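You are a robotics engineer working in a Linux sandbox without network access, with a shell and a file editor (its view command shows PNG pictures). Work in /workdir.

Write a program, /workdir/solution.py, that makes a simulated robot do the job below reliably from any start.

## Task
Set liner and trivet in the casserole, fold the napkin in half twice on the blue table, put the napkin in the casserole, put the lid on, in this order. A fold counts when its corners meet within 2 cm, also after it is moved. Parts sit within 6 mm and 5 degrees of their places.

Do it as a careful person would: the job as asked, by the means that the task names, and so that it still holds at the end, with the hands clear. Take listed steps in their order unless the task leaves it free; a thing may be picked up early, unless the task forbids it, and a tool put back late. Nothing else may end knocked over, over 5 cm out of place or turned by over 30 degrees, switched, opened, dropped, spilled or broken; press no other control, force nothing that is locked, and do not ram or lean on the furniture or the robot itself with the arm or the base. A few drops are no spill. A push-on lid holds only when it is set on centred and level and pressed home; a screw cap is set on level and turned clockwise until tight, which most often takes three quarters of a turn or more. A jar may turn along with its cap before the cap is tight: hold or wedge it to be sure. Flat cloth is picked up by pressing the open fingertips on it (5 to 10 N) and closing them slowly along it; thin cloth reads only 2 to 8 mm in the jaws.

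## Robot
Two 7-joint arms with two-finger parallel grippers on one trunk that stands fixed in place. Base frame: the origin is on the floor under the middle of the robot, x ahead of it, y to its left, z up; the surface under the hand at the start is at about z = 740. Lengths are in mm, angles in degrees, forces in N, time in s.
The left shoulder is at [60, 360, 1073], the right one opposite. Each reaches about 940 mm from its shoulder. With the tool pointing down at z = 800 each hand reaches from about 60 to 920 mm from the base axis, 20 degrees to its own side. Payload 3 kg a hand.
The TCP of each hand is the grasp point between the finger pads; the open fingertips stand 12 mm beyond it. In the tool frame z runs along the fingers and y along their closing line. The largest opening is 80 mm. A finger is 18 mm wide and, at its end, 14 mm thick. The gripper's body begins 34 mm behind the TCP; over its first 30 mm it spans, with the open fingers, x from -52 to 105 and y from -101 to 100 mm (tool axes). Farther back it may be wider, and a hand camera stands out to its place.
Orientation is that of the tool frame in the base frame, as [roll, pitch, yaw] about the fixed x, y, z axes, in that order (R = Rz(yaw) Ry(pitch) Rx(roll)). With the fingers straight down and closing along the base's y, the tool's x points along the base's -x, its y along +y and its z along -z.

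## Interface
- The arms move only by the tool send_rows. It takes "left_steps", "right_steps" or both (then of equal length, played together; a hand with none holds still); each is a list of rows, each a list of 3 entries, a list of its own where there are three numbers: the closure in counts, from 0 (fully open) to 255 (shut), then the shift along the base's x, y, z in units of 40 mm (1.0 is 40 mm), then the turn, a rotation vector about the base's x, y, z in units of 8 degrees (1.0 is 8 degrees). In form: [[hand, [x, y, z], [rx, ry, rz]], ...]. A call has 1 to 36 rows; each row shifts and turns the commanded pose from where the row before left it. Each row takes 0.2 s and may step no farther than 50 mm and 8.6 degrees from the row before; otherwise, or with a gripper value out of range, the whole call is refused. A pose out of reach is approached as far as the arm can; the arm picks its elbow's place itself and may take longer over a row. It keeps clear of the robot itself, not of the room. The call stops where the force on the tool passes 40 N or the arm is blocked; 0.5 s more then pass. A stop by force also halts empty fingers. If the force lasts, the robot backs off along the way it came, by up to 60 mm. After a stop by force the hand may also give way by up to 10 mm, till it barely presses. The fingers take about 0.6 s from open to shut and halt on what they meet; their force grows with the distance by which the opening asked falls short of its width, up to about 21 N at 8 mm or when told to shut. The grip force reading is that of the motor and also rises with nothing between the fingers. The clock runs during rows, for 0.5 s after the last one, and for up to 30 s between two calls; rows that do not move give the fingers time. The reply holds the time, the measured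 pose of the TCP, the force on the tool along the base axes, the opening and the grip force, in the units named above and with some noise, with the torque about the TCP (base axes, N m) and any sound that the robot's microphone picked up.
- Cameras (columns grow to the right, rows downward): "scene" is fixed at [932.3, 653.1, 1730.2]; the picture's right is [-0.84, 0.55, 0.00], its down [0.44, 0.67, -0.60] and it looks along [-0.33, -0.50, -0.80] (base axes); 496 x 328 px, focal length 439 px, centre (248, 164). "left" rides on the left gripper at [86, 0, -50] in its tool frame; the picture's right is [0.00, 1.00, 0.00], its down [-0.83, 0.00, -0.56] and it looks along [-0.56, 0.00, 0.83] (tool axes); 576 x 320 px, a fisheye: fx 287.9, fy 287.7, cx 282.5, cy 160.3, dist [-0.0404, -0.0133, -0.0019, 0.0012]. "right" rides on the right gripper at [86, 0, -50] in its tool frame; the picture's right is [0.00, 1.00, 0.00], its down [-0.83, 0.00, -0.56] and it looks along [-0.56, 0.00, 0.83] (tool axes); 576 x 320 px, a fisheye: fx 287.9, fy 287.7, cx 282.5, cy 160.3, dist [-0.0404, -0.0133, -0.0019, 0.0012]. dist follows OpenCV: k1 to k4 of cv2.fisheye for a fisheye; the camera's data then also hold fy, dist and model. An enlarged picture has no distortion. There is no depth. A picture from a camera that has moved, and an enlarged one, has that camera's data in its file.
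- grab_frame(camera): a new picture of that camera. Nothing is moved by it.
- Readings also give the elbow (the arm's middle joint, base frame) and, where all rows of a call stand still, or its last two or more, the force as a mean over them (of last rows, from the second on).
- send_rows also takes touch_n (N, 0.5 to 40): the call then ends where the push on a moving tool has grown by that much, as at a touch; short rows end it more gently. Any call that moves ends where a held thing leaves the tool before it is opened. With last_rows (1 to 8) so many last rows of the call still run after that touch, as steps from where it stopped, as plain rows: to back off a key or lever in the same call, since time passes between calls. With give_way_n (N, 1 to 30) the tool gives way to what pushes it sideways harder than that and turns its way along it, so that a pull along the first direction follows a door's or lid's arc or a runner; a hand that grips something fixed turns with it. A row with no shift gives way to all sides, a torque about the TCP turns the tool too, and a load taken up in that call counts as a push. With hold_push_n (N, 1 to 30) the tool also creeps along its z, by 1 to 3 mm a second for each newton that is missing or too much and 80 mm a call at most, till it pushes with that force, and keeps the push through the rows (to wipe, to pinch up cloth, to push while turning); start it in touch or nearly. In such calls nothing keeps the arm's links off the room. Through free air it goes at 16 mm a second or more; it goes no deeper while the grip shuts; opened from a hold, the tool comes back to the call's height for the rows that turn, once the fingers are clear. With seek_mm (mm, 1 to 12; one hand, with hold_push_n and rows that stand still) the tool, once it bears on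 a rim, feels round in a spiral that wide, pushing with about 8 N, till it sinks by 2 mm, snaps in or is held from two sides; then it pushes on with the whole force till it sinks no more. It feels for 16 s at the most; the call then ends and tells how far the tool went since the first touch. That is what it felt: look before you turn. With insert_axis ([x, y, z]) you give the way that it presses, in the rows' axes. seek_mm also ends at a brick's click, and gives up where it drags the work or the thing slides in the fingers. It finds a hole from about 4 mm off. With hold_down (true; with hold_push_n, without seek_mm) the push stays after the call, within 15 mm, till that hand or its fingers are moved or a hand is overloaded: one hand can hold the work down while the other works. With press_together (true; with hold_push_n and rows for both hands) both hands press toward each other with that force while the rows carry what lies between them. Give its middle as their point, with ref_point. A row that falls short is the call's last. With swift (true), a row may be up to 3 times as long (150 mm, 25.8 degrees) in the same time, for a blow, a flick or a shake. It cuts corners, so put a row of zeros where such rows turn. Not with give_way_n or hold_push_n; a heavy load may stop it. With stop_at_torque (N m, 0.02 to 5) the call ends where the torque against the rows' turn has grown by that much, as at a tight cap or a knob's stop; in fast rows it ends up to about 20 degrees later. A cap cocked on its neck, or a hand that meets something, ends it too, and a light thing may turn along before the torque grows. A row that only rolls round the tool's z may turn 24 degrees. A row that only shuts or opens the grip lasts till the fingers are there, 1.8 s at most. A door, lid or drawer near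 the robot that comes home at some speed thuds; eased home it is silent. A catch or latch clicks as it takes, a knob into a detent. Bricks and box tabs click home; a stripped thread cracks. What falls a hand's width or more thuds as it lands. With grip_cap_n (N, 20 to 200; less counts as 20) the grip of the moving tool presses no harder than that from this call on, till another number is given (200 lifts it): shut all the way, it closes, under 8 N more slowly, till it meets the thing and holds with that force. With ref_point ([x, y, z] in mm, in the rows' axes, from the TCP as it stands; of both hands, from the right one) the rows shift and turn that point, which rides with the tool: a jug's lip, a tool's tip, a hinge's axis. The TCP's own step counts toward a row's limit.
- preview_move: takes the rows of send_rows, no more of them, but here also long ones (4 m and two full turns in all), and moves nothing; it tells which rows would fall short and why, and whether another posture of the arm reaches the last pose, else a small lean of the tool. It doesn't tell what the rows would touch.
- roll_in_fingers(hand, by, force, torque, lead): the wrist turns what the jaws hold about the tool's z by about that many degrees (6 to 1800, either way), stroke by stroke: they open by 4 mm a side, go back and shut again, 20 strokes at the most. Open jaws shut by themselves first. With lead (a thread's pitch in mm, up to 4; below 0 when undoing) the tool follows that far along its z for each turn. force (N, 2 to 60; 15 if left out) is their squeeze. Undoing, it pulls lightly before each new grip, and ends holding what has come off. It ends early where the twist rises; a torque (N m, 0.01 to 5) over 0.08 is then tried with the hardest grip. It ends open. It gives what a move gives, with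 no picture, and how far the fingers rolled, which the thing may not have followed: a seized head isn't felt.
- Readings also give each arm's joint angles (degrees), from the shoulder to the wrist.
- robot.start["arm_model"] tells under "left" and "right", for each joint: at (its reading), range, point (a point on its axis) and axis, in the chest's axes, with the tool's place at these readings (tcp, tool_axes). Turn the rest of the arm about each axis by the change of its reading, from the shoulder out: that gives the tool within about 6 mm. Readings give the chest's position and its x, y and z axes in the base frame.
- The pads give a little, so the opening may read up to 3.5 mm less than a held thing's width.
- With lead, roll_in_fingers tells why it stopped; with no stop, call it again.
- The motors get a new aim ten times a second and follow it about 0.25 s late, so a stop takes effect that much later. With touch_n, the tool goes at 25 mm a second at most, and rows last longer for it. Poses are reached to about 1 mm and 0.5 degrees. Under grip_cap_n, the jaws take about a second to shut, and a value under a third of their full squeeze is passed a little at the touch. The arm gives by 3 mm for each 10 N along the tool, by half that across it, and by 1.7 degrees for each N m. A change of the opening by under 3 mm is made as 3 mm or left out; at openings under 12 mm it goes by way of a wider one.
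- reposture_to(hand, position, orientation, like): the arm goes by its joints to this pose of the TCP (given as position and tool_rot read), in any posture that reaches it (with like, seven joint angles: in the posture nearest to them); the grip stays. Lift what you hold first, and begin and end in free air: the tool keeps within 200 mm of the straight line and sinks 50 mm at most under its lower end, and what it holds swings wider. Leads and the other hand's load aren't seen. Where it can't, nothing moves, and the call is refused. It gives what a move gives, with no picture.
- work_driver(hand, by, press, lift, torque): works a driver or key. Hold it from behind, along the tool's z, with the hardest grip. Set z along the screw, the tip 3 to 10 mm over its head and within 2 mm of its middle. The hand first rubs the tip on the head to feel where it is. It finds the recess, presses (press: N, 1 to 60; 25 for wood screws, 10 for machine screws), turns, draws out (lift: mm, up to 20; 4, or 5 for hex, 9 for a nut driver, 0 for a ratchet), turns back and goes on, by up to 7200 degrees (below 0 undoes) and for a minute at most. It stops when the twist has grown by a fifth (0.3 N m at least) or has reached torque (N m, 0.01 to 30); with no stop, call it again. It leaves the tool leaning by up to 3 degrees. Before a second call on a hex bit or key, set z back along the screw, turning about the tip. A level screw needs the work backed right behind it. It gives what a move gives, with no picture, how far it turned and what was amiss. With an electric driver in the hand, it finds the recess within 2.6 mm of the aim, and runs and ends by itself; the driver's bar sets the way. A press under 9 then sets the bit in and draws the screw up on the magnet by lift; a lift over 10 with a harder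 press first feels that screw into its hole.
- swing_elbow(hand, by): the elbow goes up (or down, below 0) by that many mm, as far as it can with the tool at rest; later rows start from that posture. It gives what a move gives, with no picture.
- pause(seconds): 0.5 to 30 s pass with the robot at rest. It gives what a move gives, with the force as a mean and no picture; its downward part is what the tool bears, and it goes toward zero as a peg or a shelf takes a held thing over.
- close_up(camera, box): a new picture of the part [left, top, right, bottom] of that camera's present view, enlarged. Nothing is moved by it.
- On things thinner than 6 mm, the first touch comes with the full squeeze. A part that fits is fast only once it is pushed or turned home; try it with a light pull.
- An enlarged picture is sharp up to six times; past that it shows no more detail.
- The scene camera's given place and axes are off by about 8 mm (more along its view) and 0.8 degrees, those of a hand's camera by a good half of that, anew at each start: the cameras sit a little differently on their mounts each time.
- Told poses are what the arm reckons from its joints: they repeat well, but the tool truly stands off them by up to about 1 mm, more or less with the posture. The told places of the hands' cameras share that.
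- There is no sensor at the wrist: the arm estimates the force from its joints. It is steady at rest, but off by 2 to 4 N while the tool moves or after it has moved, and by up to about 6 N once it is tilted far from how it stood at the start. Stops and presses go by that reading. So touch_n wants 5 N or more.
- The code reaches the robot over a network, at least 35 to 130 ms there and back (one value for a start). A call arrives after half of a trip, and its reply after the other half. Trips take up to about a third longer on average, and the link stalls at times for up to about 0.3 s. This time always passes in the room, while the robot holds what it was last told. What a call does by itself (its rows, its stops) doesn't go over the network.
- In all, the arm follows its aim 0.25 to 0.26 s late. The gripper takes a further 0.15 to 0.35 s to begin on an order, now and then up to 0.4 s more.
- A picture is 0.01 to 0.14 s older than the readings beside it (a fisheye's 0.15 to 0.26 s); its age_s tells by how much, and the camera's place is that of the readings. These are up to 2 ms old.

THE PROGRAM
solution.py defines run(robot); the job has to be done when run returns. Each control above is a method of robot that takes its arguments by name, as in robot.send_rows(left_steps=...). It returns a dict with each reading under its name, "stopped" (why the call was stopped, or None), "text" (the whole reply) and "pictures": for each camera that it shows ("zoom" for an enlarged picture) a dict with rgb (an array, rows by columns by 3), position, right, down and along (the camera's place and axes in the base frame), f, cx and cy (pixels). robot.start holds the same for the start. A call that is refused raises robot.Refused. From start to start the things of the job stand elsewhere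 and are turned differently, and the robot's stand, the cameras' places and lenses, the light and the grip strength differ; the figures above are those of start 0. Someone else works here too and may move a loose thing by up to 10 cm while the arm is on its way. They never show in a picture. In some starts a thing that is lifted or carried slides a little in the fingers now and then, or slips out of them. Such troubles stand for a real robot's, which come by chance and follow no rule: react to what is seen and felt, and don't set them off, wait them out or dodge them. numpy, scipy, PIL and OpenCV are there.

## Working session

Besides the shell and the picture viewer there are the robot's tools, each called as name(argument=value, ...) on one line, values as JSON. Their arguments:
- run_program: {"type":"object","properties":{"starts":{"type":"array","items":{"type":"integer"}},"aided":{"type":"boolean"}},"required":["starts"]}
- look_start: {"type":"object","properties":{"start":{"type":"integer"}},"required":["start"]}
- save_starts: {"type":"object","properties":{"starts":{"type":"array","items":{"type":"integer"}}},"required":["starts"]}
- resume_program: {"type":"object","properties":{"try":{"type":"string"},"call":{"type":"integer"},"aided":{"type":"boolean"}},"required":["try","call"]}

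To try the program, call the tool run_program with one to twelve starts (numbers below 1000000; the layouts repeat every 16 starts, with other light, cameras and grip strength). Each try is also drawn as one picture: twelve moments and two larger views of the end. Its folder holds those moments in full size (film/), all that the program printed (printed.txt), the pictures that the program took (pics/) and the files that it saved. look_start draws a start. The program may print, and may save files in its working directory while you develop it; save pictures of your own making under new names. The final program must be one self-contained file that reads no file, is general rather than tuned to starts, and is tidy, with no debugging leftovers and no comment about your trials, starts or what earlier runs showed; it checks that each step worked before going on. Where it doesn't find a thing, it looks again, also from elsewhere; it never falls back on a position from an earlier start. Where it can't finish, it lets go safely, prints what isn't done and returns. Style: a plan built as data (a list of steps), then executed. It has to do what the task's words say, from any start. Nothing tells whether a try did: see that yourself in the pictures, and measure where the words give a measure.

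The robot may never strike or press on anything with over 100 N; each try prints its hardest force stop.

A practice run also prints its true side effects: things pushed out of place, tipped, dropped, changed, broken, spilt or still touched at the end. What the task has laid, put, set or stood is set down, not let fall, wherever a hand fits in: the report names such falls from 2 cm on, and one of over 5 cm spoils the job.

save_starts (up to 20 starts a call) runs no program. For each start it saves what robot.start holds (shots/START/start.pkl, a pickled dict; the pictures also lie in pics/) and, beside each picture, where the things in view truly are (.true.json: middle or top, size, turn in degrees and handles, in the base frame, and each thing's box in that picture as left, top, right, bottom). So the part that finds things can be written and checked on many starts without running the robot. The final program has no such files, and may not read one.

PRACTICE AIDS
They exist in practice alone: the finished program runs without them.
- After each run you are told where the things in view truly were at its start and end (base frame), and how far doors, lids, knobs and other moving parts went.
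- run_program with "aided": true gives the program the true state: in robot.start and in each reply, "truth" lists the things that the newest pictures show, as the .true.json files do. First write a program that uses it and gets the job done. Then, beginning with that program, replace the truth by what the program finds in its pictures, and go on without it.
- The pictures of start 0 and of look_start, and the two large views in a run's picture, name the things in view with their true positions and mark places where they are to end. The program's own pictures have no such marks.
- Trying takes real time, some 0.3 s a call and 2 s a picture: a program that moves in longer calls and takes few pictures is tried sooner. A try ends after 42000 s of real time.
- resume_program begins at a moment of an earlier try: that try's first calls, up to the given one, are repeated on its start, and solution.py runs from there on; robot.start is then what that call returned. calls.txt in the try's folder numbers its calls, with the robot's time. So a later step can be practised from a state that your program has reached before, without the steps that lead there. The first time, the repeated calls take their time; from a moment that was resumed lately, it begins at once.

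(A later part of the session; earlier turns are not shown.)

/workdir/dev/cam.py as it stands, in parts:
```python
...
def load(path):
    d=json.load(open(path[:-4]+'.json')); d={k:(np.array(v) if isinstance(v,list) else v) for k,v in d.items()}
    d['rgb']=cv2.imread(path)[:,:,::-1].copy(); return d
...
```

run_program(starts=[12,28], aided=true)

```text
start 12: the program crashed; ended at 91 s after 49 calls; force stops 0; side effects: roti cloth is still touched; picture: runs/013_start12/film.png
truly, at the start (base frame, mm): casserole middle [582.0, -53.0, 768.0], turned -93.0 degrees; steel liner middle [595.0, -346.0, 767.0], turned -103.0 degrees; steel trivet middle [665.0, 528.0, 750.0], turned 135.0 degrees; napkin middle [494.0, 243.0, 741.0], its own corners [[365.0, 370.0, 741.0], [371.0, 112.0, 742.0], [623.0, 115.0, 743.0], [623.0, 373.0, 742.0]], 100% lying open; blue table top [700.0, 100.0, 740.0], turned -90.0 degrees; casserole top [582.0, -53.0, 756.0], turned -93.0 degrees; casserole lid middle [894.0, 166.0, 763.0], turned 124.0 degrees
truly, at the end (base frame, mm): casserole middle [582.0, -53.0, 768.0], turned -93.0 degrees; steel liner middle [595.0, -346.0, 767.0], turned -103.0 degrees; steel trivet middle [665.0, 528.0, 750.0], turned 135.0 degrees; napkin middle [556.0, 236.0, 749.0], its own corners [[514.0, 305.0, 741.0], [503.0, 304.0, 745.0], [504.0, 304.0, 741.0], [512.0, 305.0, 741.0]], 22% lying open; blue table top [700.0, 100.0, 740.0], turned -90.0 degrees; casserole lid middle [894.0, 166.0, 763.0], turned 124.0 degrees
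VARIANT 0 {'w': 42, 'push': 10, 'sep': 100, 'lean': 8}
ERR1 [ 2.  1. -3.] [ 4. -2.  0.]
 gathered [17. 18. 17. 18.] (3.6, 4.8, '') 754.8
 hang   w3.4 spread 31 al [ 16 -15 -10   9] lat [-1  0 -1  1] z [13 12 10 12] top 142 open 0.07 
base
 (-20, 5, 0) w3.4 spread 21 al [  9 -10  -7   8] lat [ 3 -3 -1  1] z [1 8 1 2] top 21 open 0.25 
 (20, 5, 0) w3.4 spread 20 al [ 9 -9 -7  8] lat [ 3 -3 -1  1] z [1 7 1 2] top 21 open 0.25 
 hang   w3.4 spread 30 al [ 11 -19  -1   9] lat [ 1  0 -1  1] z [13 11 10 13] top 140 open 0.06 
high
 (-50, 30, 0) w3.4 spread 18 al [ 9 -8 -7  6] lat [ 2 -2  0  0] z [1 3 1 1] top 46 open 0.23 
 (0, 30, 0) w3.4 spread 18 al [ 9 -8 -7  6] lat [ 2 -2 -1  1] z [1 3 1 1] top 46 open 0.23 
 (30, 8, 0) w3.4 spread 18 al [ 9 -9 -7  7] lat [ 3 -2 -1  1] z [1 3 1 1] top 24 open 0.24 
 hang   w3.4 spread 30 al [ 10 -19  -1  10] lat [ 0 -1 -1  1] z [14 12 12 14] top 141 open 0.05 
tilt
 (-50, 30, 22) w3.4 spread 14 al [ 7 -6 -5  4] lat [ 1 -1 -1  1] z [1 5 1 1] top 46 open 0.23 
 (0, 30, 22) w3.4 spread 14 al [ 7 -6 -5  4] lat [ 2 -1 -1  1] z [1 5 1 1] top 47 open 0.23 
 (30, 12, 22) w3.6 spread 13 al [ 7 -6 -6  5] lat [1 0 0 0] z [1 5 1 1] top 47 open 0.23 
 hang   w4.2 spread 12 al [ 6 -5 -4  4] lat [-1  0  0  0] z [1 5 1 1] top 46 open 0.22 
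tilt40
Traceback (most recent call last):
  File "solution.py", line 181, in run
    prof(b, end, 100, sep, lean, z, d, k); rel(b, str(k[-1]), d)
    ~~~~^^^^^^^^^^^^^^^^^^^^^^^^^^^^^^^^^
  File "solution.py", line 153, in prof
    b.path({h: [t[h] for t in T[i:i + 36]] for h in ('left', 'right')})
    ~~~~~~^^^^^^^^^^^^^^^^^^^^^^^^^^^^^^^^^^^^^^^^^^^^^^^^^^^^^^^^^^^^^
  File "solution.py", line 53, in path
    return s.send(**steps, **k)
           ~~~~~~^^^^^^^^^^^^^^
  File "solution.py", line 21, in send
    s.last = s.r.send_rows(**k)
             ~~~~~~~~~~~~~^^^^^
Refused: row 1 steps farther than a row can; nothing moved

start 28: the program crashed; ended at 20 s after 10 calls; force stops 0; side effects: roti cloth is still touched; picture: runs/013_start28/film.png
truly, at the start (base frame, mm): casserole middle [582.0, -53.0, 768.0], turned -93.0 degrees; steel liner middle [595.0, -346.0, 767.0], turned -103.0 degrees; steel trivet middle [665.0, 528.0, 750.0], turned 135.0 degrees; napkin middle [494.0, 243.0, 741.0], its own corners [[365.0, 370.0, 741.0], [371.0, 111.0, 742.0], [623.0, 115.0, 743.0], [623.0, 373.0, 742.0]], 100% lying open; blue table top [700.0, 100.0, 740.0], turned -90.0 degrees; casserole top [582.0, -53.0, 756.0], turned -93.0 degrees; casserole lid middle [894.0, 166.0, 763.0], turned 124.0 degrees
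truly, at the end (base frame, mm): casserole middle [582.0, -53.0, 768.0], turned -93.0 degrees; steel liner middle [595.0, -346.0, 767.0], turned -103.0 degrees; steel trivet middle [665.0, 528.0, 750.0], turned 135.0 degrees; napkin middle [494.0, 244.0, 746.0], its own corners [[390.0, 376.0, 741.0], [382.0, 117.0, 742.0], [609.0, 118.0, 743.0], [600.0, 377.0, 742.0]], 87% lying open; blue table top [700.0, 100.0, 740.0], turned -90.0 degrees; casserole top [582.0, -53.0, 756.0], turned -93.0 degrees; casserole lid middle [894.0, 166.0, 763.0], turned 124.0 degrees
VARIANT 1 {'w': 38, 'push': 10, 'sep': 100, 'lean': 8}
Traceback (most recent call last):
  File "solution.py", line 160, in run
    play(b, c, th, 170, 0, z, np.array([530, 250, 0]) + vec(-45) * 45, 45, 1, 160, slack=4)
    ~~~~^^^^^^^^^^^^^^^^^^^^^^^^^^^^^^^^^^^^^^^^^^^^^^^^^^^^^^^^^^^^^^^^^^^^^^^^^^^^^^^^^^^
  File "solution.py", line 131, in play
    plin(b, (c, th, sep - slack, z0 + lift, lean), (end - d * run, th2, sep - slack, z0 + lift, lean), 14)
    ~~~~^^^^^^^^^^^^^^^^^^^^^^^^^^^^^^^^^^^^^^^^^^^^^^^^^^^^^^^^^^^^^^^^^^^^^^^^^^^^^^^^^^^^^^^^^^^^^^^^^^
  File "solution.py", line 119, in plin
    return pgo(b, [tuple(np.array(x0, float) * (1 - s) + np.array(x1, float) * s for x0, x1 in zip(a0, a1)) for s in np.linspace(0, 1, n + 1)[1:]], **k)
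  File "solution.py", line 117, in pgo
    return b.path({h: [t[h] for t in T] for h in ('left', 'right')}, **k)
           ~~~~~~^^^^^^^^^^^^^^^^^^^^^^^^^^^^^^^^^^^^^^^^^^^^^^^^^^^^^^^^
  File "solution.py", line 53, in path
    return s.send(**steps, **k)
           ~~~~~~^^^^^^^^^^^^^^
  File "solution.py", line 21, in send
    s.last = s.r.send_rows(**k)
             ~~~~~~~~~~~~~^^^^^
Refused: row 1 steps farther than a row can; nothing moved
```

```bash
cd /workdir; tail -8 runs/013_start12/calls.txt | cut -c1-400; echo; tail -5 runs/013_start28/calls.txt | cut -c1-400; ls runs/013_start12 runs/013_start12/pics | head -60
```

```text
41 86.8 s send_rows
42 86.8 s grab_frame
43 88.7 s send_rows
44 88.8 s grab_frame
45 89.9 s send_rows
46 90.0 s grab_frame
47 90.8 s send_rows
48 90.8 s grab_frame

5 6.5 s send_rows
6 8.2 s send_rows
7 9.4 s send_rows
8 19.3 s send_rows
9 20.4 s send_rows
runs/013_start12:
calls.txt
film
film.png
pics
printed.txt
solution.py

runs/013_start12/pics:
000_left.json
000_left.png
000_right.json
000_right.png
000_scene.json
000_scene.png
001_scene.json
001_scene.png
019_left.json
019_left.png
030_left.json
030_left.png
034_left.json
034_left.png
037_left.json
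037_left.png
039_left.json
039_left.png
042_left.json
042_left.png
045_left.json
045_left.png
047_left.json
047_left.png
049_left.json
049_left.png
052_left.json
052_left.png
055_left.json
055_left.png
057_left.json
057_left.png
059_left.json
059_left.png
061_left.json
061_left.png
```

```bash
cd /workdir; cp solution.py dev/exp13.py; cat > solution.py <<'EOF'
def run(robot):
    print(robot.start['stopped']); print(robot.start['text'])
    robot.grab_frame(camera='left'); robot.grab_frame(camera='right')
EOF
```

```text
(no output)
```

resume_program(try="013_start28", call=9, aided=true)

```text
start 28: the program ran to its end; ended at 21 s after 2 calls; force stops 0; side effects: roti cloth is still touched; picture: runs/014_start28/film.png
truly, at the start (base frame, mm): casserole middle [582.0, -53.0, 768.0], turned -93.0 degrees; steel liner middle [595.0, -346.0, 767.0], turned -103.0 degrees; steel trivet middle [665.0, 528.0, 750.0], turned 135.0 degrees; napkin middle [494.0, 243.0, 741.0], its own corners [[365.0, 370.0, 741.0], [371.0, 111.0, 742.0], [623.0, 115.0, 743.0], [623.0, 373.0, 742.0]], 100% lying open; blue table top [700.0, 100.0, 740.0], turned -90.0 degrees; casserole top [582.0, -53.0, 756.0], turned -93.0 degrees; casserole lid middle [894.0, 166.0, 763.0], turned 124.0 degrees
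truly, at the end (base frame, mm): casserole middle [582.0, -53.0, 768.0], turned -93.0 degrees; steel liner middle [595.0, -346.0, 767.0], turned -103.0 degrees; steel trivet middle [665.0, 528.0, 750.0], turned 135.0 degrees; napkin middle [494.0, 244.0, 746.0], its own corners [[390.0, 376.0, 741.0], [382.0, 117.0, 742.0], [609.0, 118.0, 743.0], [600.0, 377.0, 742.0]], 87% lying open; blue table top [700.0, 100.0, 740.0], turned -90.0 degrees; casserole top [582.0, -53.0, 756.0], turned -93.0 degrees; casserole lid middle [894.0, 166.0, 763.0], turned 124.0 degrees
stopped in row 3 (right hand): the held thing left the tool; the commanded pose is now the measured one
t: 20.4
left_position: [494.5, 326.2, 781.9]
left_tool_rot: [179.9, 0.0, 90.6]
left_contact_force: [1.0, 0.7, -0.8]
left_ft_torque: [-0.09, 0.14, -0.04]
left_grip_width: 1.8
left_gripper_force: 23.8
left_joint angles: [0.8, 19.1, 2.8, 148.0, -4.2, 12.9, -81.8]
left_elbow: [241.1, 353.1, 1345.0]
right_position: [496.0, 158.4, 779.3]
right_tool_rot: [179.9, -0.1, -89.3]
right_contact_force: [2.6, 0.9, -1.3]
right_ft_torque: [-0.14, 0.23, -0.08]
right_grip_width: 0.0
right_gripper_force: 12.1
right_joint angles: [34.8, 47.7, 17.0, 94.6, -19.3, 40.8, -29.4]
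right_elbow: [282.0, -176.9, 1227.1]
left joints allow a turn about the tool's z of: [170.0, -100.0]
right joints allow a turn about the tool's z of: [130.0, -200.0]
chest position: [0.1, 0.1, 1073.0]
chest axes: [[1.0, 0.0, -0.0001], [0.0, 1.0, -0.0001], [0.0001, 0.0001, 1.0]]
stopped in row 3 (right hand): the held thing left the tool; the commanded pose is now the measured one
```

resume_program(try="013_start12", call=45, aided=true)

```text
start 12: the program ran to its end; ended at 90 s after 2 calls; force stops 0; side effects: roti cloth is still touched; picture: runs/015_start12/film.png
truly, at the start (base frame, mm): casserole middle [582.0, -53.0, 768.0], turned -93.0 degrees; steel liner middle [595.0, -346.0, 767.0], turned -103.0 degrees; steel trivet middle [665.0, 528.0, 750.0], turned 135.0 degrees; napkin middle [494.0, 243.0, 741.0], its own corners [[365.0, 370.0, 741.0], [371.0, 112.0, 742.0], [623.0, 115.0, 743.0], [623.0, 373.0, 742.0]], 100% lying open; blue table top [700.0, 100.0, 740.0], turned -90.0 degrees; casserole top [582.0, -53.0, 756.0], turned -93.0 degrees; casserole lid middle [894.0, 166.0, 763.0], turned 124.0 degrees
truly, at the end (base frame, mm): casserole middle [582.0, -53.0, 768.0], turned -93.0 degrees; steel liner middle [595.0, -346.0, 767.0], turned -103.0 degrees; steel trivet middle [665.0, 528.0, 750.0], turned 135.0 degrees; napkin middle [547.0, 232.0, 749.0], its own corners [[498.0, 296.0, 741.0], [486.0, 293.0, 745.0], [486.0, 293.0, 741.0], [496.0, 295.0, 741.0]], 23% lying open; blue table top [700.0, 100.0, 740.0], turned -90.0 degrees; casserole lid middle [894.0, 166.0, 763.0], turned 124.0 degrees
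None
t: 89.9
left_position: [597.5, 277.0, 781.1]
left_tool_rot: [-157.5, 7.9, 102.8]
left_contact_force: [-0.2, -5.3, 1.6]
left_ft_torque: [-0.28, -0.11, -0.14]
left_grip_width: 3.6
left_gripper_force: 5.4
left_joint angles: [-41.1, 51.2, 48.4, 110.5, -28.1, 56.7, -56.6]
left_elbow: [312.0, 498.0, 1227.7]
right_position: [586.8, 178.0, 786.2]
right_tool_rot: [157.9, 7.8, -83.1]
right_contact_force: [1.4, 4.9, 0.4]
right_ft_torque: [0.22, 0.05, -0.12]
right_grip_width: 2.2
right_gripper_force: 35.7
right_joint angles: [33.9, 83.4, 26.4, 25.9, -8.0, 86.9, -56.3]
right_elbow: [307.0, -150.0, 1036.0]
right hand out of reach, approached as far as the arm can: row 1 (row 1: the arm is stretched; short by 29.0 mm and 0.0 degrees)
left joints allow a turn about the tool's z of: [170.0, -80.0]
right joints allow a turn about the tool's z of: [180.0, -150.0]
chest position: [-0.1, 0.1, 1073.1]
chest axes: [[1.0, 0.0, 0.0], [0.0, 1.0, 0.0], [0.0, 0.0, 1.0]]
```

```bash
cd /workdir; python3 - <<'EOF'
import json,numpy as np
for s in range(16):
    T=json.load(open(f'shots/{s}/pics/000_scene.true.json'))['things']
    for c in ('left','right'):
        T+=json.load(open(f'shots/{s}/pics/000_{c}.true.json'))['things']
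    D={}
    for t in T:
        if 'centre' in t: D.setdefault(t['name'],t)
        elif t['name']=='blue table': D['table']=t
    f=lambda n:'(%4d,%4d)'%tuple(D[n]['centre'][:2]) if n in D else '   ?       '
    tb=D['table']['top']
    print(s,'edge',tb[0]-350,'ty',tb[1],'cas',f('casserole'),'nap',f('napkin'),'lid',f('casserole lid'),'triv',f('steel trivet'),'liner',f('steel liner'), [k for k in D if k not in ('casserole','napkin','casserole lid','steel trivet','steel liner','table')])
import pickle
st=pickle.load(open('shots/0/start.pkl','rb')); print(st.keys()); print(json.dumps(st['arm_model'])[:2500])
EOF
```

```text
0 edge 350.0 ty 0.0 cas ( 498,-149) nap ( 500, 133) lid ( 856,  51) triv ( 554, 423) liner ( 669,-461) []
1 edge 350.0 ty -50.0 cas ( 540,-216) nap ( 520,  88) lid ( 857,   0) triv ( 647, 396) liner ( 477,-517) []
2 edge 350.0 ty 0.0 cas ( 496,-159) nap ( 520, 138) lid ( 844,  65) triv ( 578, 430) liner ( 523,-466) []
3 edge 350.0 ty -50.0 cas ( 482,-195) nap ( 520,  88) lid ( 850, -39) triv ( 603, 375) liner ( 469,-516) []
4 edge 350.0 ty -50.0 cas ( 492,-195) nap ( 520,  88) lid ( 867,  42) triv ( 501, 406) liner ( 550,-504) []
5 edge 350.0 ty -50.0 cas ( 504,-244) nap ( 520,  88) lid ( 821,  22) triv ( 439, 422) liner ( 544,-521) []
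6 edge 350.0 ty 0.0 cas ( 582,-172) nap ( 520, 138) lid ( 879,  20) triv ( 627, 426) liner ( 608,-474) []
7 edge 450.0 ty 100.0 cas ( 624, -67) nap ( 620, 238) lid ( 902, 143) triv ( 688, 542) liner ( 652,-337) []
8 edge 350.0 ty -100.0 cas ( 494,-245) nap ( 482,  34) lid ( 822,  41) triv ( 643, 386) liner ( 493,-565) []
9 edge 400.0 ty 0.0 cas ( 550,-176) nap ( 570, 138) lid ( 912,-101) triv ( 671, 473) liner ( 523,-487) []
10 edge 400.0 ty -50.0 cas ( 542,-234) nap ( 559,  81) lid ( 897,-172) triv ( 589, 376) liner ( 536,-524) []
11 edge 350.0 ty -50.0 cas ( 508,-188) nap ( 487, 113) lid ( 828, -72) triv ( 541, 359) liner ( 588,-511) []
12 edge 350.0 ty 100.0 cas ( 582, -53) nap ( 494, 243) lid ( 894, 166) triv ( 665, 528) liner ( 595,-346) []
13 edge 350.0 ty 50.0 cas ( 542,-111) nap ( 482, 177) lid ( 855, 178) triv ( 540, 488) liner ( 550,-445) []
14 edge 400.0 ty 100.0 cas ( 563, -42) nap ( 545, 233) lid ( 882, 107) triv ( 511, 587) liner ( 593,-367) []
15 edge 350.0 ty 50.0 cas ( 499,-134) nap ( 520, 188) lid ( 850,  70) triv ( 630, 499) liner ( 487,-423) []
dict_keys(['stopped', 'text', 't', 'left_position', 'left_tool_rot', 'left_contact_force', 'left_ft_torque', 'left_grip_width', 'left_gripper_force', 'left_joint angles', 'left_elbow', 'right_position', 'right_tool_rot', 'right_contact_force', 'right_ft_torque', 'right_grip_width', 'right_gripper_force', 'right_joint angles', 'right_elbow', 'chest position', 'chest axes', 'pictures', 'arm_model'])
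{"left": {"at": [15.96, -8.76, 4.81, 126.26, 0.79, 62.48, 20.31], "range": [[-164.0, 164.0], [-99.0, 99.0], [-164.0, 164.0], [6.0, 174.0], [-164.0, 164.0], [-33.0, 179.0], [-209.0, 119.0]], "point": [[60.0, 360.0, 0.0], [60.0, 360.0, 0.0], [13.7, 373.2, 312.3], [89.9, 344.2, 324.8], [444.6, 211.6, 220.5], [444.6, 211.6, 220.5], [527.1, 181.1, 113.5]], "axis": [[0.0, 0.0, -1.0], [0.2749, 0.9615, 0.0], [0.1464, -0.0419, -0.9883], [0.3536, 0.9353, 0.0128], [-0.8316, 0.308, 0.4621], [0.3476, 0.9376, 0.0005], [-0.0001, -0.0004, 1.0]], "slides": [false, false, false, false, false, false, false], "tcp": [527.2, 181.1, 13.5], "tool_axes": [[-1.0, 0.0006, -0.0001], [0.0006, 1.0, 0.0004], [0.0001, 0.0004, -1.0]]}, "right": {"at": [18.67, -10.66, 5.7, 133.74, 1.35, 56.88, 23.65], "range": [[-164.0, 164.0], [-99.0, 99.0], [-164.0, 164.0], [6.0, 174.0], [-164.0, 164.0], [-33.0, 179.0], [-209.0, 119.0]], "point": [[60.0, -360.0, 0.0], [60.0, -360.0, 0.0], [4.6, -378.7, 310.5], [78.4, -345.1, 325.7], [413.7, -196.8, 185.0], [413.7, -196.8, 185.0], [494.4, -161.5, 78.0]], "axis": [[0.0, 0.0, 1.0], [-0.3202, 0.9474, 0.0], [-0.1753, -0.0592, 0.9827], [-0.411, 0.9115, -0.0184], [0.7676, 0.3351, -0.5464], [-0.3993, 0.9168, 0.0013], [-0.0005, 0.0012, -1.0]], "slides": [false, false, false, false, false, false, false], "tcp": [494.3, -161.4, -22.0], "tool_axes": [[-1.0, 0.002, 0.0005], [0.002, 1.0, 0.0012], [-0.0005, 0.0012, -1.0]]}}
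```

```bash
cd /workdir; ls runs/013_start12/film; python3 -c "
import cv2,glob
f=sorted(glob.glob('runs/013_start12/film/*'))
for x in f: print(x,cv2.imread(x).shape)
"
```

```text
00_0s.png
01_0s.png
02_13s.png
03_22s.png
04_28s.png
05_40s.png
06_48s.png
07_61s.png
08_67s.png
09_72s.png
10_87s.png
11_91s.png
runs/013_start12/film/00_0s.png (400, 640, 3)
runs/013_start12/film/01_0s.png (400, 640, 3)
runs/013_start12/film/02_13s.png (400, 640, 3)
runs/013_start12/film/03_22s.png (400, 640, 3)
runs/013_start12/film/04_28s.png (400, 640, 3)
runs/013_start12/film/05_40s.png (400, 640, 3)
runs/013_start12/film/06_48s.png (400, 640, 3)
runs/013_start12/film/07_61s.png (400, 640, 3)
runs/013_start12/film/08_67s.png (400, 640, 3)
runs/013_start12/film/09_72s.png (400, 640, 3)
runs/013_start12/film/10_87s.png (400, 640, 3)
runs/013_start12/film/11_91s.png (400, 640, 3)
```

View /workdir/runs/013_start12/film.png

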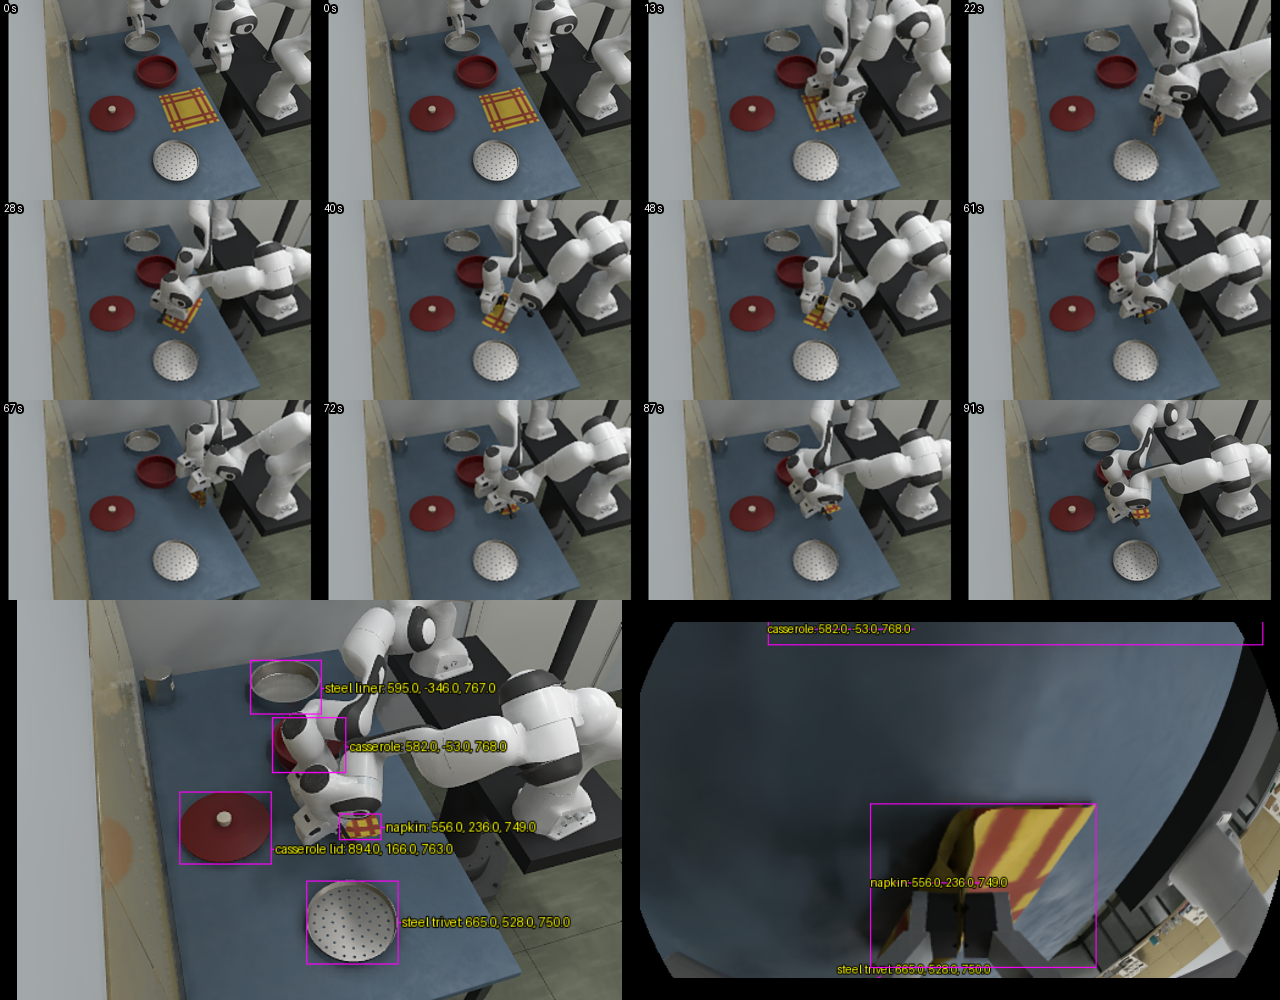

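```bash
mkdir -p /workdir/dev/src; cd /workdir/dev/src
cat > a_motion.py <<'EOF'
"""Line a casserole with liner and trivet, fold a napkin twice, lay it in and put the lid on.

Lengths are in mm and angles in degrees, in the robot's base frame.
"""
from collections import namedtuple

import cv2
import numpy as np
from scipy import ndimage
from scipy.optimize import least_squares
from scipy.spatial.transform import Rotation

HANDS = ('left', 'right')
SIDE = {'left': 1, 'right': -1}
TABLE_Z = 740.0
FINGERTIP = 12.0
UP = np.array([0.0, 0.0, 1.0])
TOOL_DOWN = np.diag([-1.0, 1.0, -1.0])


class Trouble(Exception):
    """A step did not go as it should."""


# ---------------------------------------------------------------- geometry

def turn(axis, angle):
    return Rotation.from_rotvec(np.asarray(axis, float) * angle, degrees=True).as_matrix()


def heading(angle):
    return np.array([np.cos(np.radians(angle)), np.sin(np.radians(angle)), 0.0])


def bearing(vector):
    return np.degrees(np.arctan2(vector[1], vector[0]))


def at(point, z):
    return np.array([point[0], point[1], z], float)


def apart(a, b):
    """Distance in the table's plane."""
    return np.linalg.norm(np.asarray(a)[..., :2] - np.asarray(b)[..., :2], axis=-1)


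def tool(yaw, lean=0.0, tilt=0.0):
    """Fingers down; lean moves the wrist to the camera's side, tilt along the closing line."""
    return turn(UP, yaw) @ turn([1, 0, 0], -tilt) @ turn([0, 1, 0], -lean) @ TOOL_DOWN


def yaw_of(hand, rot):
    """The tool's yaw, within the range that this hand's wrist can turn through."""
    middle = -SIDE[hand] * 65
    return middle + (bearing(rot[:, 1]) - 90 - middle + 180) % 360 - 180


def shoulder(hand):
    return np.array([60.0, SIDE[hand] * 360.0, 1073.0])


def reach_left(hand, position, rot):
    """How much farther the arm could stretch with the tool in this pose."""
    axis = rot[:, 2]
    arm = position - 207 * axis - shoulder(hand)
    along = arm @ axis
    across = np.sqrt((arm ** 2).sum(-1) - along ** 2) - 88
    return 715 - np.hypot(along, across)


class Pair(namedtuple('Pair', 'x y z line gap lean tilt')):
    """Both hands back to back on one crease.

    line is the bearing from the right hand to the left one. Cloth is drawn toward
    line + 90, and tilt lets the wrists lead that way.
    """

    @property
    def ahead(self):
        return heading(self.line + 90)

    def shifted(self, ahead=0.0, up=0.0, **changes):
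        x, y, z = np.array(self[:3]) + self.ahead * ahead + UP * up
        return self._replace(x=x, y=y, z=z, **changes)

    def poses(self):
        half = heading(self.line) * self.gap / 2
        return {'left': (np.array(self[:3]) + half, tool(self.line - 180, self.lean, -self.tilt)),
                'right': (np.array(self[:3]) - half, tool(self.line, self.lean, self.tilt))}


# ---------------------------------------------------------------- motion

class Arms:
    """Moves the hands by poses and tells where a move did not end as asked."""

    def __init__(self, robot):
        self.robot = robot
        self.state = robot.start
        self.closure = dict.fromkeys(HANDS, 0)

    def pose(self, hand):
        rot = Rotation.from_euler('xyz', self.state[hand + '_tool_rot'], degrees=True)
        return np.array(self.state[hand + '_position'], float), rot.as_matrix()

    def width(self, hand):
        return self.state[hand + '_grip_width']

    def set_opening(self, hand, opening):
        self.closure[hand] = int(round(255 * (1 - opening / 80)))

    def send(self, rows, **options):
        self.state = self.robot.send_rows(**{h + '_steps': r for h, r in rows.items()}, **options)
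        return self.state['stopped']

    def still_row(self, hand):
        return [self.closure[hand], [0, 0, 0], [0, 0, 0]]

    def grip(self, hands, opening):
        for hand in hands:
            self.set_opening(hand, opening)
        self.send({hand: [self.still_row(hand)] * 5 for hand in hands})

    def follow(self, path, **options):
        """Plays one row for each entry {hand: pose} of path; returns why it stopped, if it did."""
        for first in range(0, len(path), 36):
            rows = {}
            for hand in path[0]:
                poses = [self.pose(hand)] + [entry[hand] for entry in path[first:first + 36]]
                rows[hand] = [
                    [self.closure[hand], ((p1 - p0) / 40).tolist(),
                     (Rotation.from_matrix(r1 @ r0.T).as_rotvec(degrees=True) / 8).tolist()]
                    for (p0, r0), (p1, r1) in zip(poses, poses[1:])]
            stopped = self.send(rows, **options)
            if stopped:
                return stopped
            for hand, (position, rot) in path[first:first + 36][-1].items():
                now, now_rot = self.pose(hand)
                twist = np.degrees(Rotation.from_matrix(rot @ now_rot.T).magnitude())
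                if np.linalg.norm(position - now) > 6 or twist > 4:
                    return f'the {hand} hand fell short of its pose'
        return None

    def line_to(self, goals, step):
        legs, count = {}, 1
        for hand, (position, rot) in goals.items():
            start, start_rot = self.pose(hand)
            yaw = yaw_of(hand, rot) - yaw_of(hand, start_rot)
            rest = Rotation.from_matrix(turn(UP, -yaw) @ rot @ start_rot.T).as_rotvec(degrees=True)
            legs[hand] = start, start_rot, position - start, yaw, rest
            count = max(count, np.linalg.norm(position - start) / step,
                        (abs(yaw) + np.linalg.norm(rest)) / 8)
        return [{hand: (start + shift * s, turn(UP, yaw * s) @ turn(rest, s) @ start_rot)
                 for hand, (start, start_rot, shift, yaw, rest) in legs.items()}
                for s in np.linspace(0, 1, int(np.ceil(count)) + 1)[1:]]

    def move_all(self, goals, step=30.0, **options):
        stopped = self.follow(self.line_to(goals, step), **options)
        if stopped:
            raise Trouble(stopped)

    def move(self, hand, position, rot=None, step=30.0, **options):
        self.move_all({hand: (position, self.pose(hand)[1] if rot is None else rot)}, step, **options)

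    def raise_to(self, hand, z, step=20.0):
        position = self.pose(hand)[0]
        if position[2] < z - 1:
            self.move(hand, at(position, z), step=step)

    def feel_down(self, hand, z, force=6.0):
        """Lowers the hand to z or till it touches, and returns the height that it got to."""
        position, rot = self.pose(hand)
        self.follow(self.line_to({hand: (at(position, z), rot)}, 10.0), touch_n=force)
        return self.pose(hand)[0][2]

    def move_pair(self, keys, step=8.0):
        """Takes both hands through the given Pairs, the first of which is where they stand."""
        path = []
        for a, b in zip(keys, keys[1:]):
            change = np.subtract(b, a)
            swing = np.radians(abs(change[3])) * a.gap / 2
            count = max(1, (np.linalg.norm(change[:3]) + swing) / step, np.abs(change[[3, 5, 6]]).sum() / 4)
            path += [Pair(*(np.array(a) + change * s)).poses()
                     for s in np.linspace(0, 1, int(np.ceil(count)) + 1)[1:]]
        stopped = self.follow(path)
        if stopped:
            raise Trouble(stopped)

    def pinch(self, hands, opening, push):
        """Presses the open fingertips on cloth and closes them slowly along it."""
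        self.send({hand: [self.still_row(hand)] * 3 for hand in hands}, hold_push_n=push)
        rows = {hand: [] for hand in hands}
        for width in [*np.arange(opening - 4, 12, -4), 0, 0, 0]:
            for hand in hands:
                self.set_opening(hand, width)
                rows[hand].append(self.still_row(hand))
        self.send(rows, hold_push_n=push)

EOF
cat > x_exp.py <<'EOF'

import time
def variant(V):
    f = '/workdir/dev/counter'
    k = int(open(f).read()); open(f, 'w').write(str(k + 1))
    print('VARIANT', k, V[k % len(V)])
    return V[k % len(V)]
CAM = np.array([86.0, 0, -50])
BODY = np.array([[x, y, -34] for x in (-52, 35) for y in (-101, -50, 0, 50, 101)] + [[x, y, -34] for x in (70, 105) for y in (-45, 0, 45)], float)
class X:
    def __init__(s, robot):
        s.r = robot; s.a = Arms(robot); s.T = {}
        s.take(robot.start)
    def take(s, r):
        for t in r['truth']:
            if 'centre' in t: s.T[t['name']] = t
            elif t['name'] == 'blue table': s.edge = t['top'][0] - 350
    def snap(s, cam):
        s.take(s.r.grab_frame(camera=cam))
    def c(s, n): return np.array(s.T[n]['centre'], float)
    def look(s, h, xy, z, yaw, height=330, off=(0, 0, 0)):
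        for k in range(6):
            R = tool(yaw - SIDE[h] * 30 * k, -28)
            p = at(xy, z + height) + off - R @ CAM
            if reach_left(h, p, R) > 15: break
        s.a.raise_to(h, 900)
        s.a.move(h, p, R, 40); s.snap(h)
    def park(s, h):
        s.a.raise_to(h, 950)
        s.a.move(h, np.array([430, SIDE[h] * 450, 1050.]), tool(yaw_of(h, s.a.pose(h)[1]).clip(-90, 90)), 40)
    def show(s, *names):
        for n in names: print('  TRUE', n, s.T[n]['centre'], 'tilt', s.T[n].get('tilt'))
    def rel(s, tag, d, cam='left'):
        s.snap(cam); t = s.T['napkin']
        C = np.array(t['own_corners']); e = np.array([-d[1], d[0], 0]); q = C - C.mean(0)
        sp = max(np.linalg.norm(a - b) for a in C for b in C)
        print(' %-7s w%.1f/%.1f spread %2.0f al %s lat %s z %s top %d open %.2f' % (tag, s.a.width('left'), s.a.width('right'), sp, (q @ d).round().astype(int), (q @ e).round().astype(int), (C[:, 2] - 740).astype(int), t['top_z'] - 740, t['lies_open']))
        return C
    def rigid(s):
        a = s.a
        s.snap('scene')
        s.park('left')
        for yaw, hh, off in ((0, 330, (0, 0, 0)), (90, 330, (0, 0, 0)), (170, 330, (0, 0, 0)), (170, 230, (0, 100, 0)), (60, 230, (60, -60, 0))):
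            s.look('right', s.c('casserole'), 796, yaw, hh, np.array(off))
        for h, name, dy, zg, tilt in (('right', 'steel liner', 108.5, 783, 0), ('left', 'steel trivet', 102, 757.5, 12)):
            if h == 'left':
                for yaw, hh, off in ((-170, 330, (0, 0, 0)), (-170, 230, (0, -100, 0)), (-60, 230, (60, 60, 0)), (-90, 330, (0, 0, 0))):
                    s.look('left', s.c(name), 760, yaw, hh, np.array(off))
            for attempt in range(4):
                a.set_opening(h, 80)
                s.look(h, s.c(name), zg, 0)
                R = tool(0, 0, tilt); a.set_opening(h, 33)
                for _ in range(3):
                    c = s.c(name); a.move(h, at(c + [0, dy, 0], zg + 55), R); s.snap(h)
                    if apart(c, s.c(name)) < 2: break
                    print('MOVED', name, c, s.c(name), a.state['t'])
                z = a.feel_down(h, zg); a.grip([h], 0)
                print(name, 'gripped at', z, a.width(h), a.state[h + '_gripper_force'])
                try:
                    a.raise_to(h, zg + 30, 5); s.snap(h); a.raise_to(h, 880, 12); s.snap(h); s.show(name)
                    k = s.c('casserole')
                    o = 'left' if h == 'right' else 'right'
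                    a.move(h, at(k + [0, dy, 0], 880), tool(0), 20); s.snap(h); s.snap('scene'); s.show(name, 'casserole')
                    if apart(k, s.c('casserole')) > 2:
                        print('MOVED casserole', k, s.c('casserole'), a.state['t']); k = s.c('casserole')
                        a.move(h, at(k + [0, dy, 0], 880), tool(0), 20)
                    z = a.feel_down(h, 795); s.snap(h); print(' touch at', z); s.show(name)
                    a.grip([h], 12 if h == 'right' else 17); a.raise_to(h, 900); a.set_opening(h, 80)
                    s.look(h, k, 800, -SIDE[h] * 90); s.show(name, 'casserole')
                    break
                except Trouble as e:
                    print('TROUBLE', e, a.state['t'], a.pose(h)[0], a.width(h)); s.snap(h); s.show(name)
            s.park(h)
    # ---- planning
    def room(s, spots, cloth, pairs):
        """least margin for each spot"""
        k, l = s.c('casserole'), s.c('casserole lid')
        P = spots[:, None] + cloth[None]
        m = [(apart(P, k) - 124).min(1), (apart(P, l) - 120).min(1), (P[..., 0] - s.edge).min(1) + 15]
        for pr in pairs:
            for h, (p, R) in pr.poses().items():
                m.append(reach_left(h, spots + p, R))
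                B = spots[:, None] + (p + BODY @ R.T)[None]
                m.append(np.where(B[..., 2] < 812, apart(B, k) - 124, 999).min(1))
                m.append(np.where(B[..., 2] < 796, apart(B, l) - 20, 999).min(1))
        return np.min(m, 0)
    def best(s, cloth, pairs, near):
        g = np.array([[x, y, 0.] for x in range(400, 800, 5) for y in range(-150, 450, 5)])
        m = s.room(g, cloth, pairs)
        i = np.argmax(np.minimum(m, 35) - 0.03 * apart(g, near))
        return g[i], m[i]
    def rect(s, line, across, a0, a1):
        return np.array([heading(line) * u + heading(line + 90) * v for u in np.linspace(-across / 2, across / 2, 7) for v in np.linspace(a0, a1, 5)])
    def pinch(s, pr, w, push):
        a = s.a
        for h in HANDS: a.set_opening(h, w)
        a.move_all(pr.shifted(gap=pr.gap + 120)._replace(z=900).poses())
        a.move_all(pr._replace(z=830).poses()); a.move_all(pr._replace(z=pr.z + 22).poses(), 15)
        for h in HANDS: a.feel_down(h, 745, 5)
        a.pinch(HANDS, w, push)
        return pr._replace(z=np.mean([a.pose(h)[0][2] for h in HANDS]))
    def release(s, pr, w=28):
        a = s.a
        a.grip(HANDS, w)
        up = pr.shifted(15, 40)
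        a.move_pair([pr, up]); a.move_pair([up, up._replace(z=900, tilt=0, gap=pr.gap + 100)], 25)
        for h in HANDS: a.set_opening(h, 80)
    def view(s, c):
        a = s.a
        a.move('right', np.array([450, -300, 1000.]), tool(90), 40)
        s.look('left', c, 740, -90, 380)
    def fold1(s):
        a = s.a
        s.look('left', s.c('napkin'), 740, -90, 380)
        C = np.array(s.T['napkin']['own_corners']); c = at(C.mean(0), 0); line = bearing(C[3] + C[0] - C[2] - C[1])
        pr = Pair(0, 0, 754, line, 170, 0, 0)
        cloth = s.rect(line, 240, -120, 120)
        if s.room(c[None], cloth, [pr])[0] < 8:
            e = heading(line)
            ds = np.arange(0, 90, 5); m = s.room(c + ds[:, None] * e, cloth, [pr]); dd = ds[np.argmax(np.minimum(m, 15))]
            print('drag', dd, m.max())
            a.set_opening('left', 80); R = tool(line - 180)
            a.move('left', at(c + e * 100, 850), R); a.move('left', at(c + e * 100, 775), R); a.feel_down('left', 745, 5)
            a.send({'left': [a.still_row('left')] * 2 + [[0, (e * 5 / 40).tolist(), [0, 0, 0]]] * int(dd / 5)}, hold_push_n=6)
            a.raise_to('left', 800, 10)
            s.look('left', s.c('napkin'), 740, -90, 380)
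            C0 = C; C = np.array(s.T['napkin']['own_corners']); c = at(C.mean(0), 0); line = bearing(C[3] + C[0] - C[2] - C[1])
            print(' dragged', (C - C0).astype(int).tolist())
        best = None
        for sg in (1, -1):
            end = Pair(0, 0, 759, 45, 166, 0, 0).shifted(45 * sg); start = end.shifted(-155 * sg, 120)
            spot, m = s.best(s.rect(45, 262, -112 * sg, 66 * sg), [end, start, Pair(0, 0, 754, 135, 100, 8, 0)], c)
            print(' spot', sg, spot, m)
            if best is None or m > best[1] + 5: best = spot, m, sg, end, start
        spot, m, sg, end, start = best
        mv = lambda p: p._replace(x=p.x + spot[0], y=p.y + spot[1])
        end, start = mv(end), mv(start)
        pr = s.pinch(Pair(c[0], c[1], 754, line, 170, 0, 0), 46, 9)
        print(' pinched', pr.z, a.width('left'), a.width('right'))
        p0 = pr.shifted(0, 5, gap=166)
        a.move_pair([p0, p0.shifted(0, 120), start], 10)
        a.move_pair([start, end], 10)
        s.release(end)
        s.view(spot)
        C = np.array(s.T['napkin']['own_corners']); print('ERR1', C[2] - C[1], C[3] - C[0])
        return heading(135) * sg
    def fold2(s, d1, v):
        a = s.a
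        C = np.array(s.T['napkin']['own_corners'])
        e = at(C[3] + C[0] - C[2] - C[1], 0); line = bearing(e) + 90
        d1 = heading(line) * np.sign(heading(line) @ d1)
        c = at(C.mean(0), 0) + d1 * 64
        end = Pair(0, 0, 754 + v['low'], 90, v['gap'] - 2, v['lean'], v['tilt']).shifted(45)
        start = end.shifted(-170)._replace(z=880); mid = end.shifted(-50)._replace(z=784)
        spot, m = s.best(s.rect(90, 134, -128, 100), [end, start, mid, end.shifted(10, tilt=0)], c); print(' spot2', spot, m)
        mv = lambda p: p._replace(x=p.x + spot[0], y=p.y + spot[1])
        end, start, mid = mv(end), mv(start), mv(mid)
        pr = s.pinch(Pair(c[0], c[1], 755, line, v['gap'], v['lean'], 0).shifted(-v['off']), v['w'], 10)
        s.snap('left'); s.snap('right')
        print(' gathered', np.abs((np.array(s.T['napkin']['own_corners']) - C) @ e / np.linalg.norm(e)).round(), a.width('left'), a.width('right'), pr.z)
        p0 = pr.shifted(0, 5, gap=v['gap'] - 2)
        a.move_pair([p0, p0.shifted(0, 120), start._replace(tilt=0)], 10); s.rel('hang', end.ahead)
        a.move_pair([start._replace(tilt=0), start, mid, end], 7); s.rel('laid', end.ahead)
        s.release(end); s.view(spot); s.rel('free', end.ahead)
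        return end
    def stow(s, end, v):
        a = s.a; d = end.ahead
        pr = s.pinch(end.shifted(v['roff'], tilt=0, gap=v['gap'])._replace(z=760), v['rw'], v['rpush'])
        s.rel('regrip', d); s.snap('right')
        k = s.c('casserole')
        p0 = pr.shifted(0, 5, gap=v['gap'] - 2); p1 = p0.shifted(-20)._replace(z=945)
        fin = Pair(k[0], k[1], 757 + 12 + v['clow'], 90, v['gap'] - 2, v['lean'], v['ctilt']).shifted(v['cend'])
        top = fin.shifted(-v['cend'] - 65)._replace(z=945, tilt=0)
        a.move_pair([p0, p0.shifted(-20, 120), p1], 10); s.rel('hang', d)
        a.move_pair([p1, top], 12); s.snap('left'); s.snap('right')
        low = top._replace(z=757 + 125)
        a.move_pair([top, low], 8); s.rel('low', d)
        a.move_pair([low, fin.shifted(-25, 10), fin], 6); s.rel('laid', d)
        s.release(fin)
        s.park('left'); s.look('right', k, 800, 90); C = s.rel('in', d, 'right'); print('  centre off', (s.c('napkin') - k).round())
    def lid(s):
        a = s.a
        l = s.c('casserole lid'); h = 'left' if l[1] > 0 else 'right'
        if h == 'left': s.park('right')
        az = bearing(l - shoulder(h)); yaw = az - 180 * SIDE[h]
        s.look(h, l, 750, yaw)
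        for lean in range(0, 50, 2):
            R = tool(yaw, -lean)
            if reach_left(h, at(l, 776), R) > 12: break
        print('lid', h, yaw, lean)
        a.set_opening(h, 70)
        a.move(h, at(l, 850), R); s.snap(h); l = s.c('casserole lid'); a.move(h, at(l, 815), R); s.snap(h)
        z = a.feel_down(h, 765); print(' touch', z); a.raise_to(h, z + 3); s.snap(h)
        a.grip([h], 0); print(' width', a.width(h)); s.snap(h)
        a.raise_to(h, 810, 5); s.snap(h); s.show('casserole lid'); a.raise_to(h, 880, 10)
        k = s.c('casserole'); az2 = bearing(k - shoulder(h))
        a.move(h, at(k, 880), turn(UP, az2 - az) @ R, 15); s.snap(h); s.snap('scene'); s.show('casserole lid', 'casserole')
        z2 = a.feel_down(h, 815); print(' touch', z2 - z); s.snap(h)
        a.grip([h], 70); a.raise_to(h, 900); s.look(h, k, 800, -SIDE[h] * 90); s.show('casserole lid', 'casserole')
BASE = dict(gap=100, lean=8, w=44, off=5, tilt=22, low=12, roff=0, rw=50, rpush=7, clow=28, ctilt=15, cend=45)
EOF
cat > x_run.py <<'EOF'
def run(robot):
    x = X(robot); v = dict(BASE, **variant([{}]))
    try:
        x.rigid()
        d1 = x.fold1()
        end = x.fold2(d1, v)
        x.stow(end, v)
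        x.lid()
    except Trouble as e:
        import traceback; traceback.print_exc(limit=3); print('TROUBLE', e, x.a.state['text'][:900])
EOF
cat a_motion.py x_exp.py x_run.py > /workdir/solution.py; echo 0 > ../counter; python3 -c "import runpy; runpy.run_path('/workdir/solution.py')"
```

```text
(no output)
```

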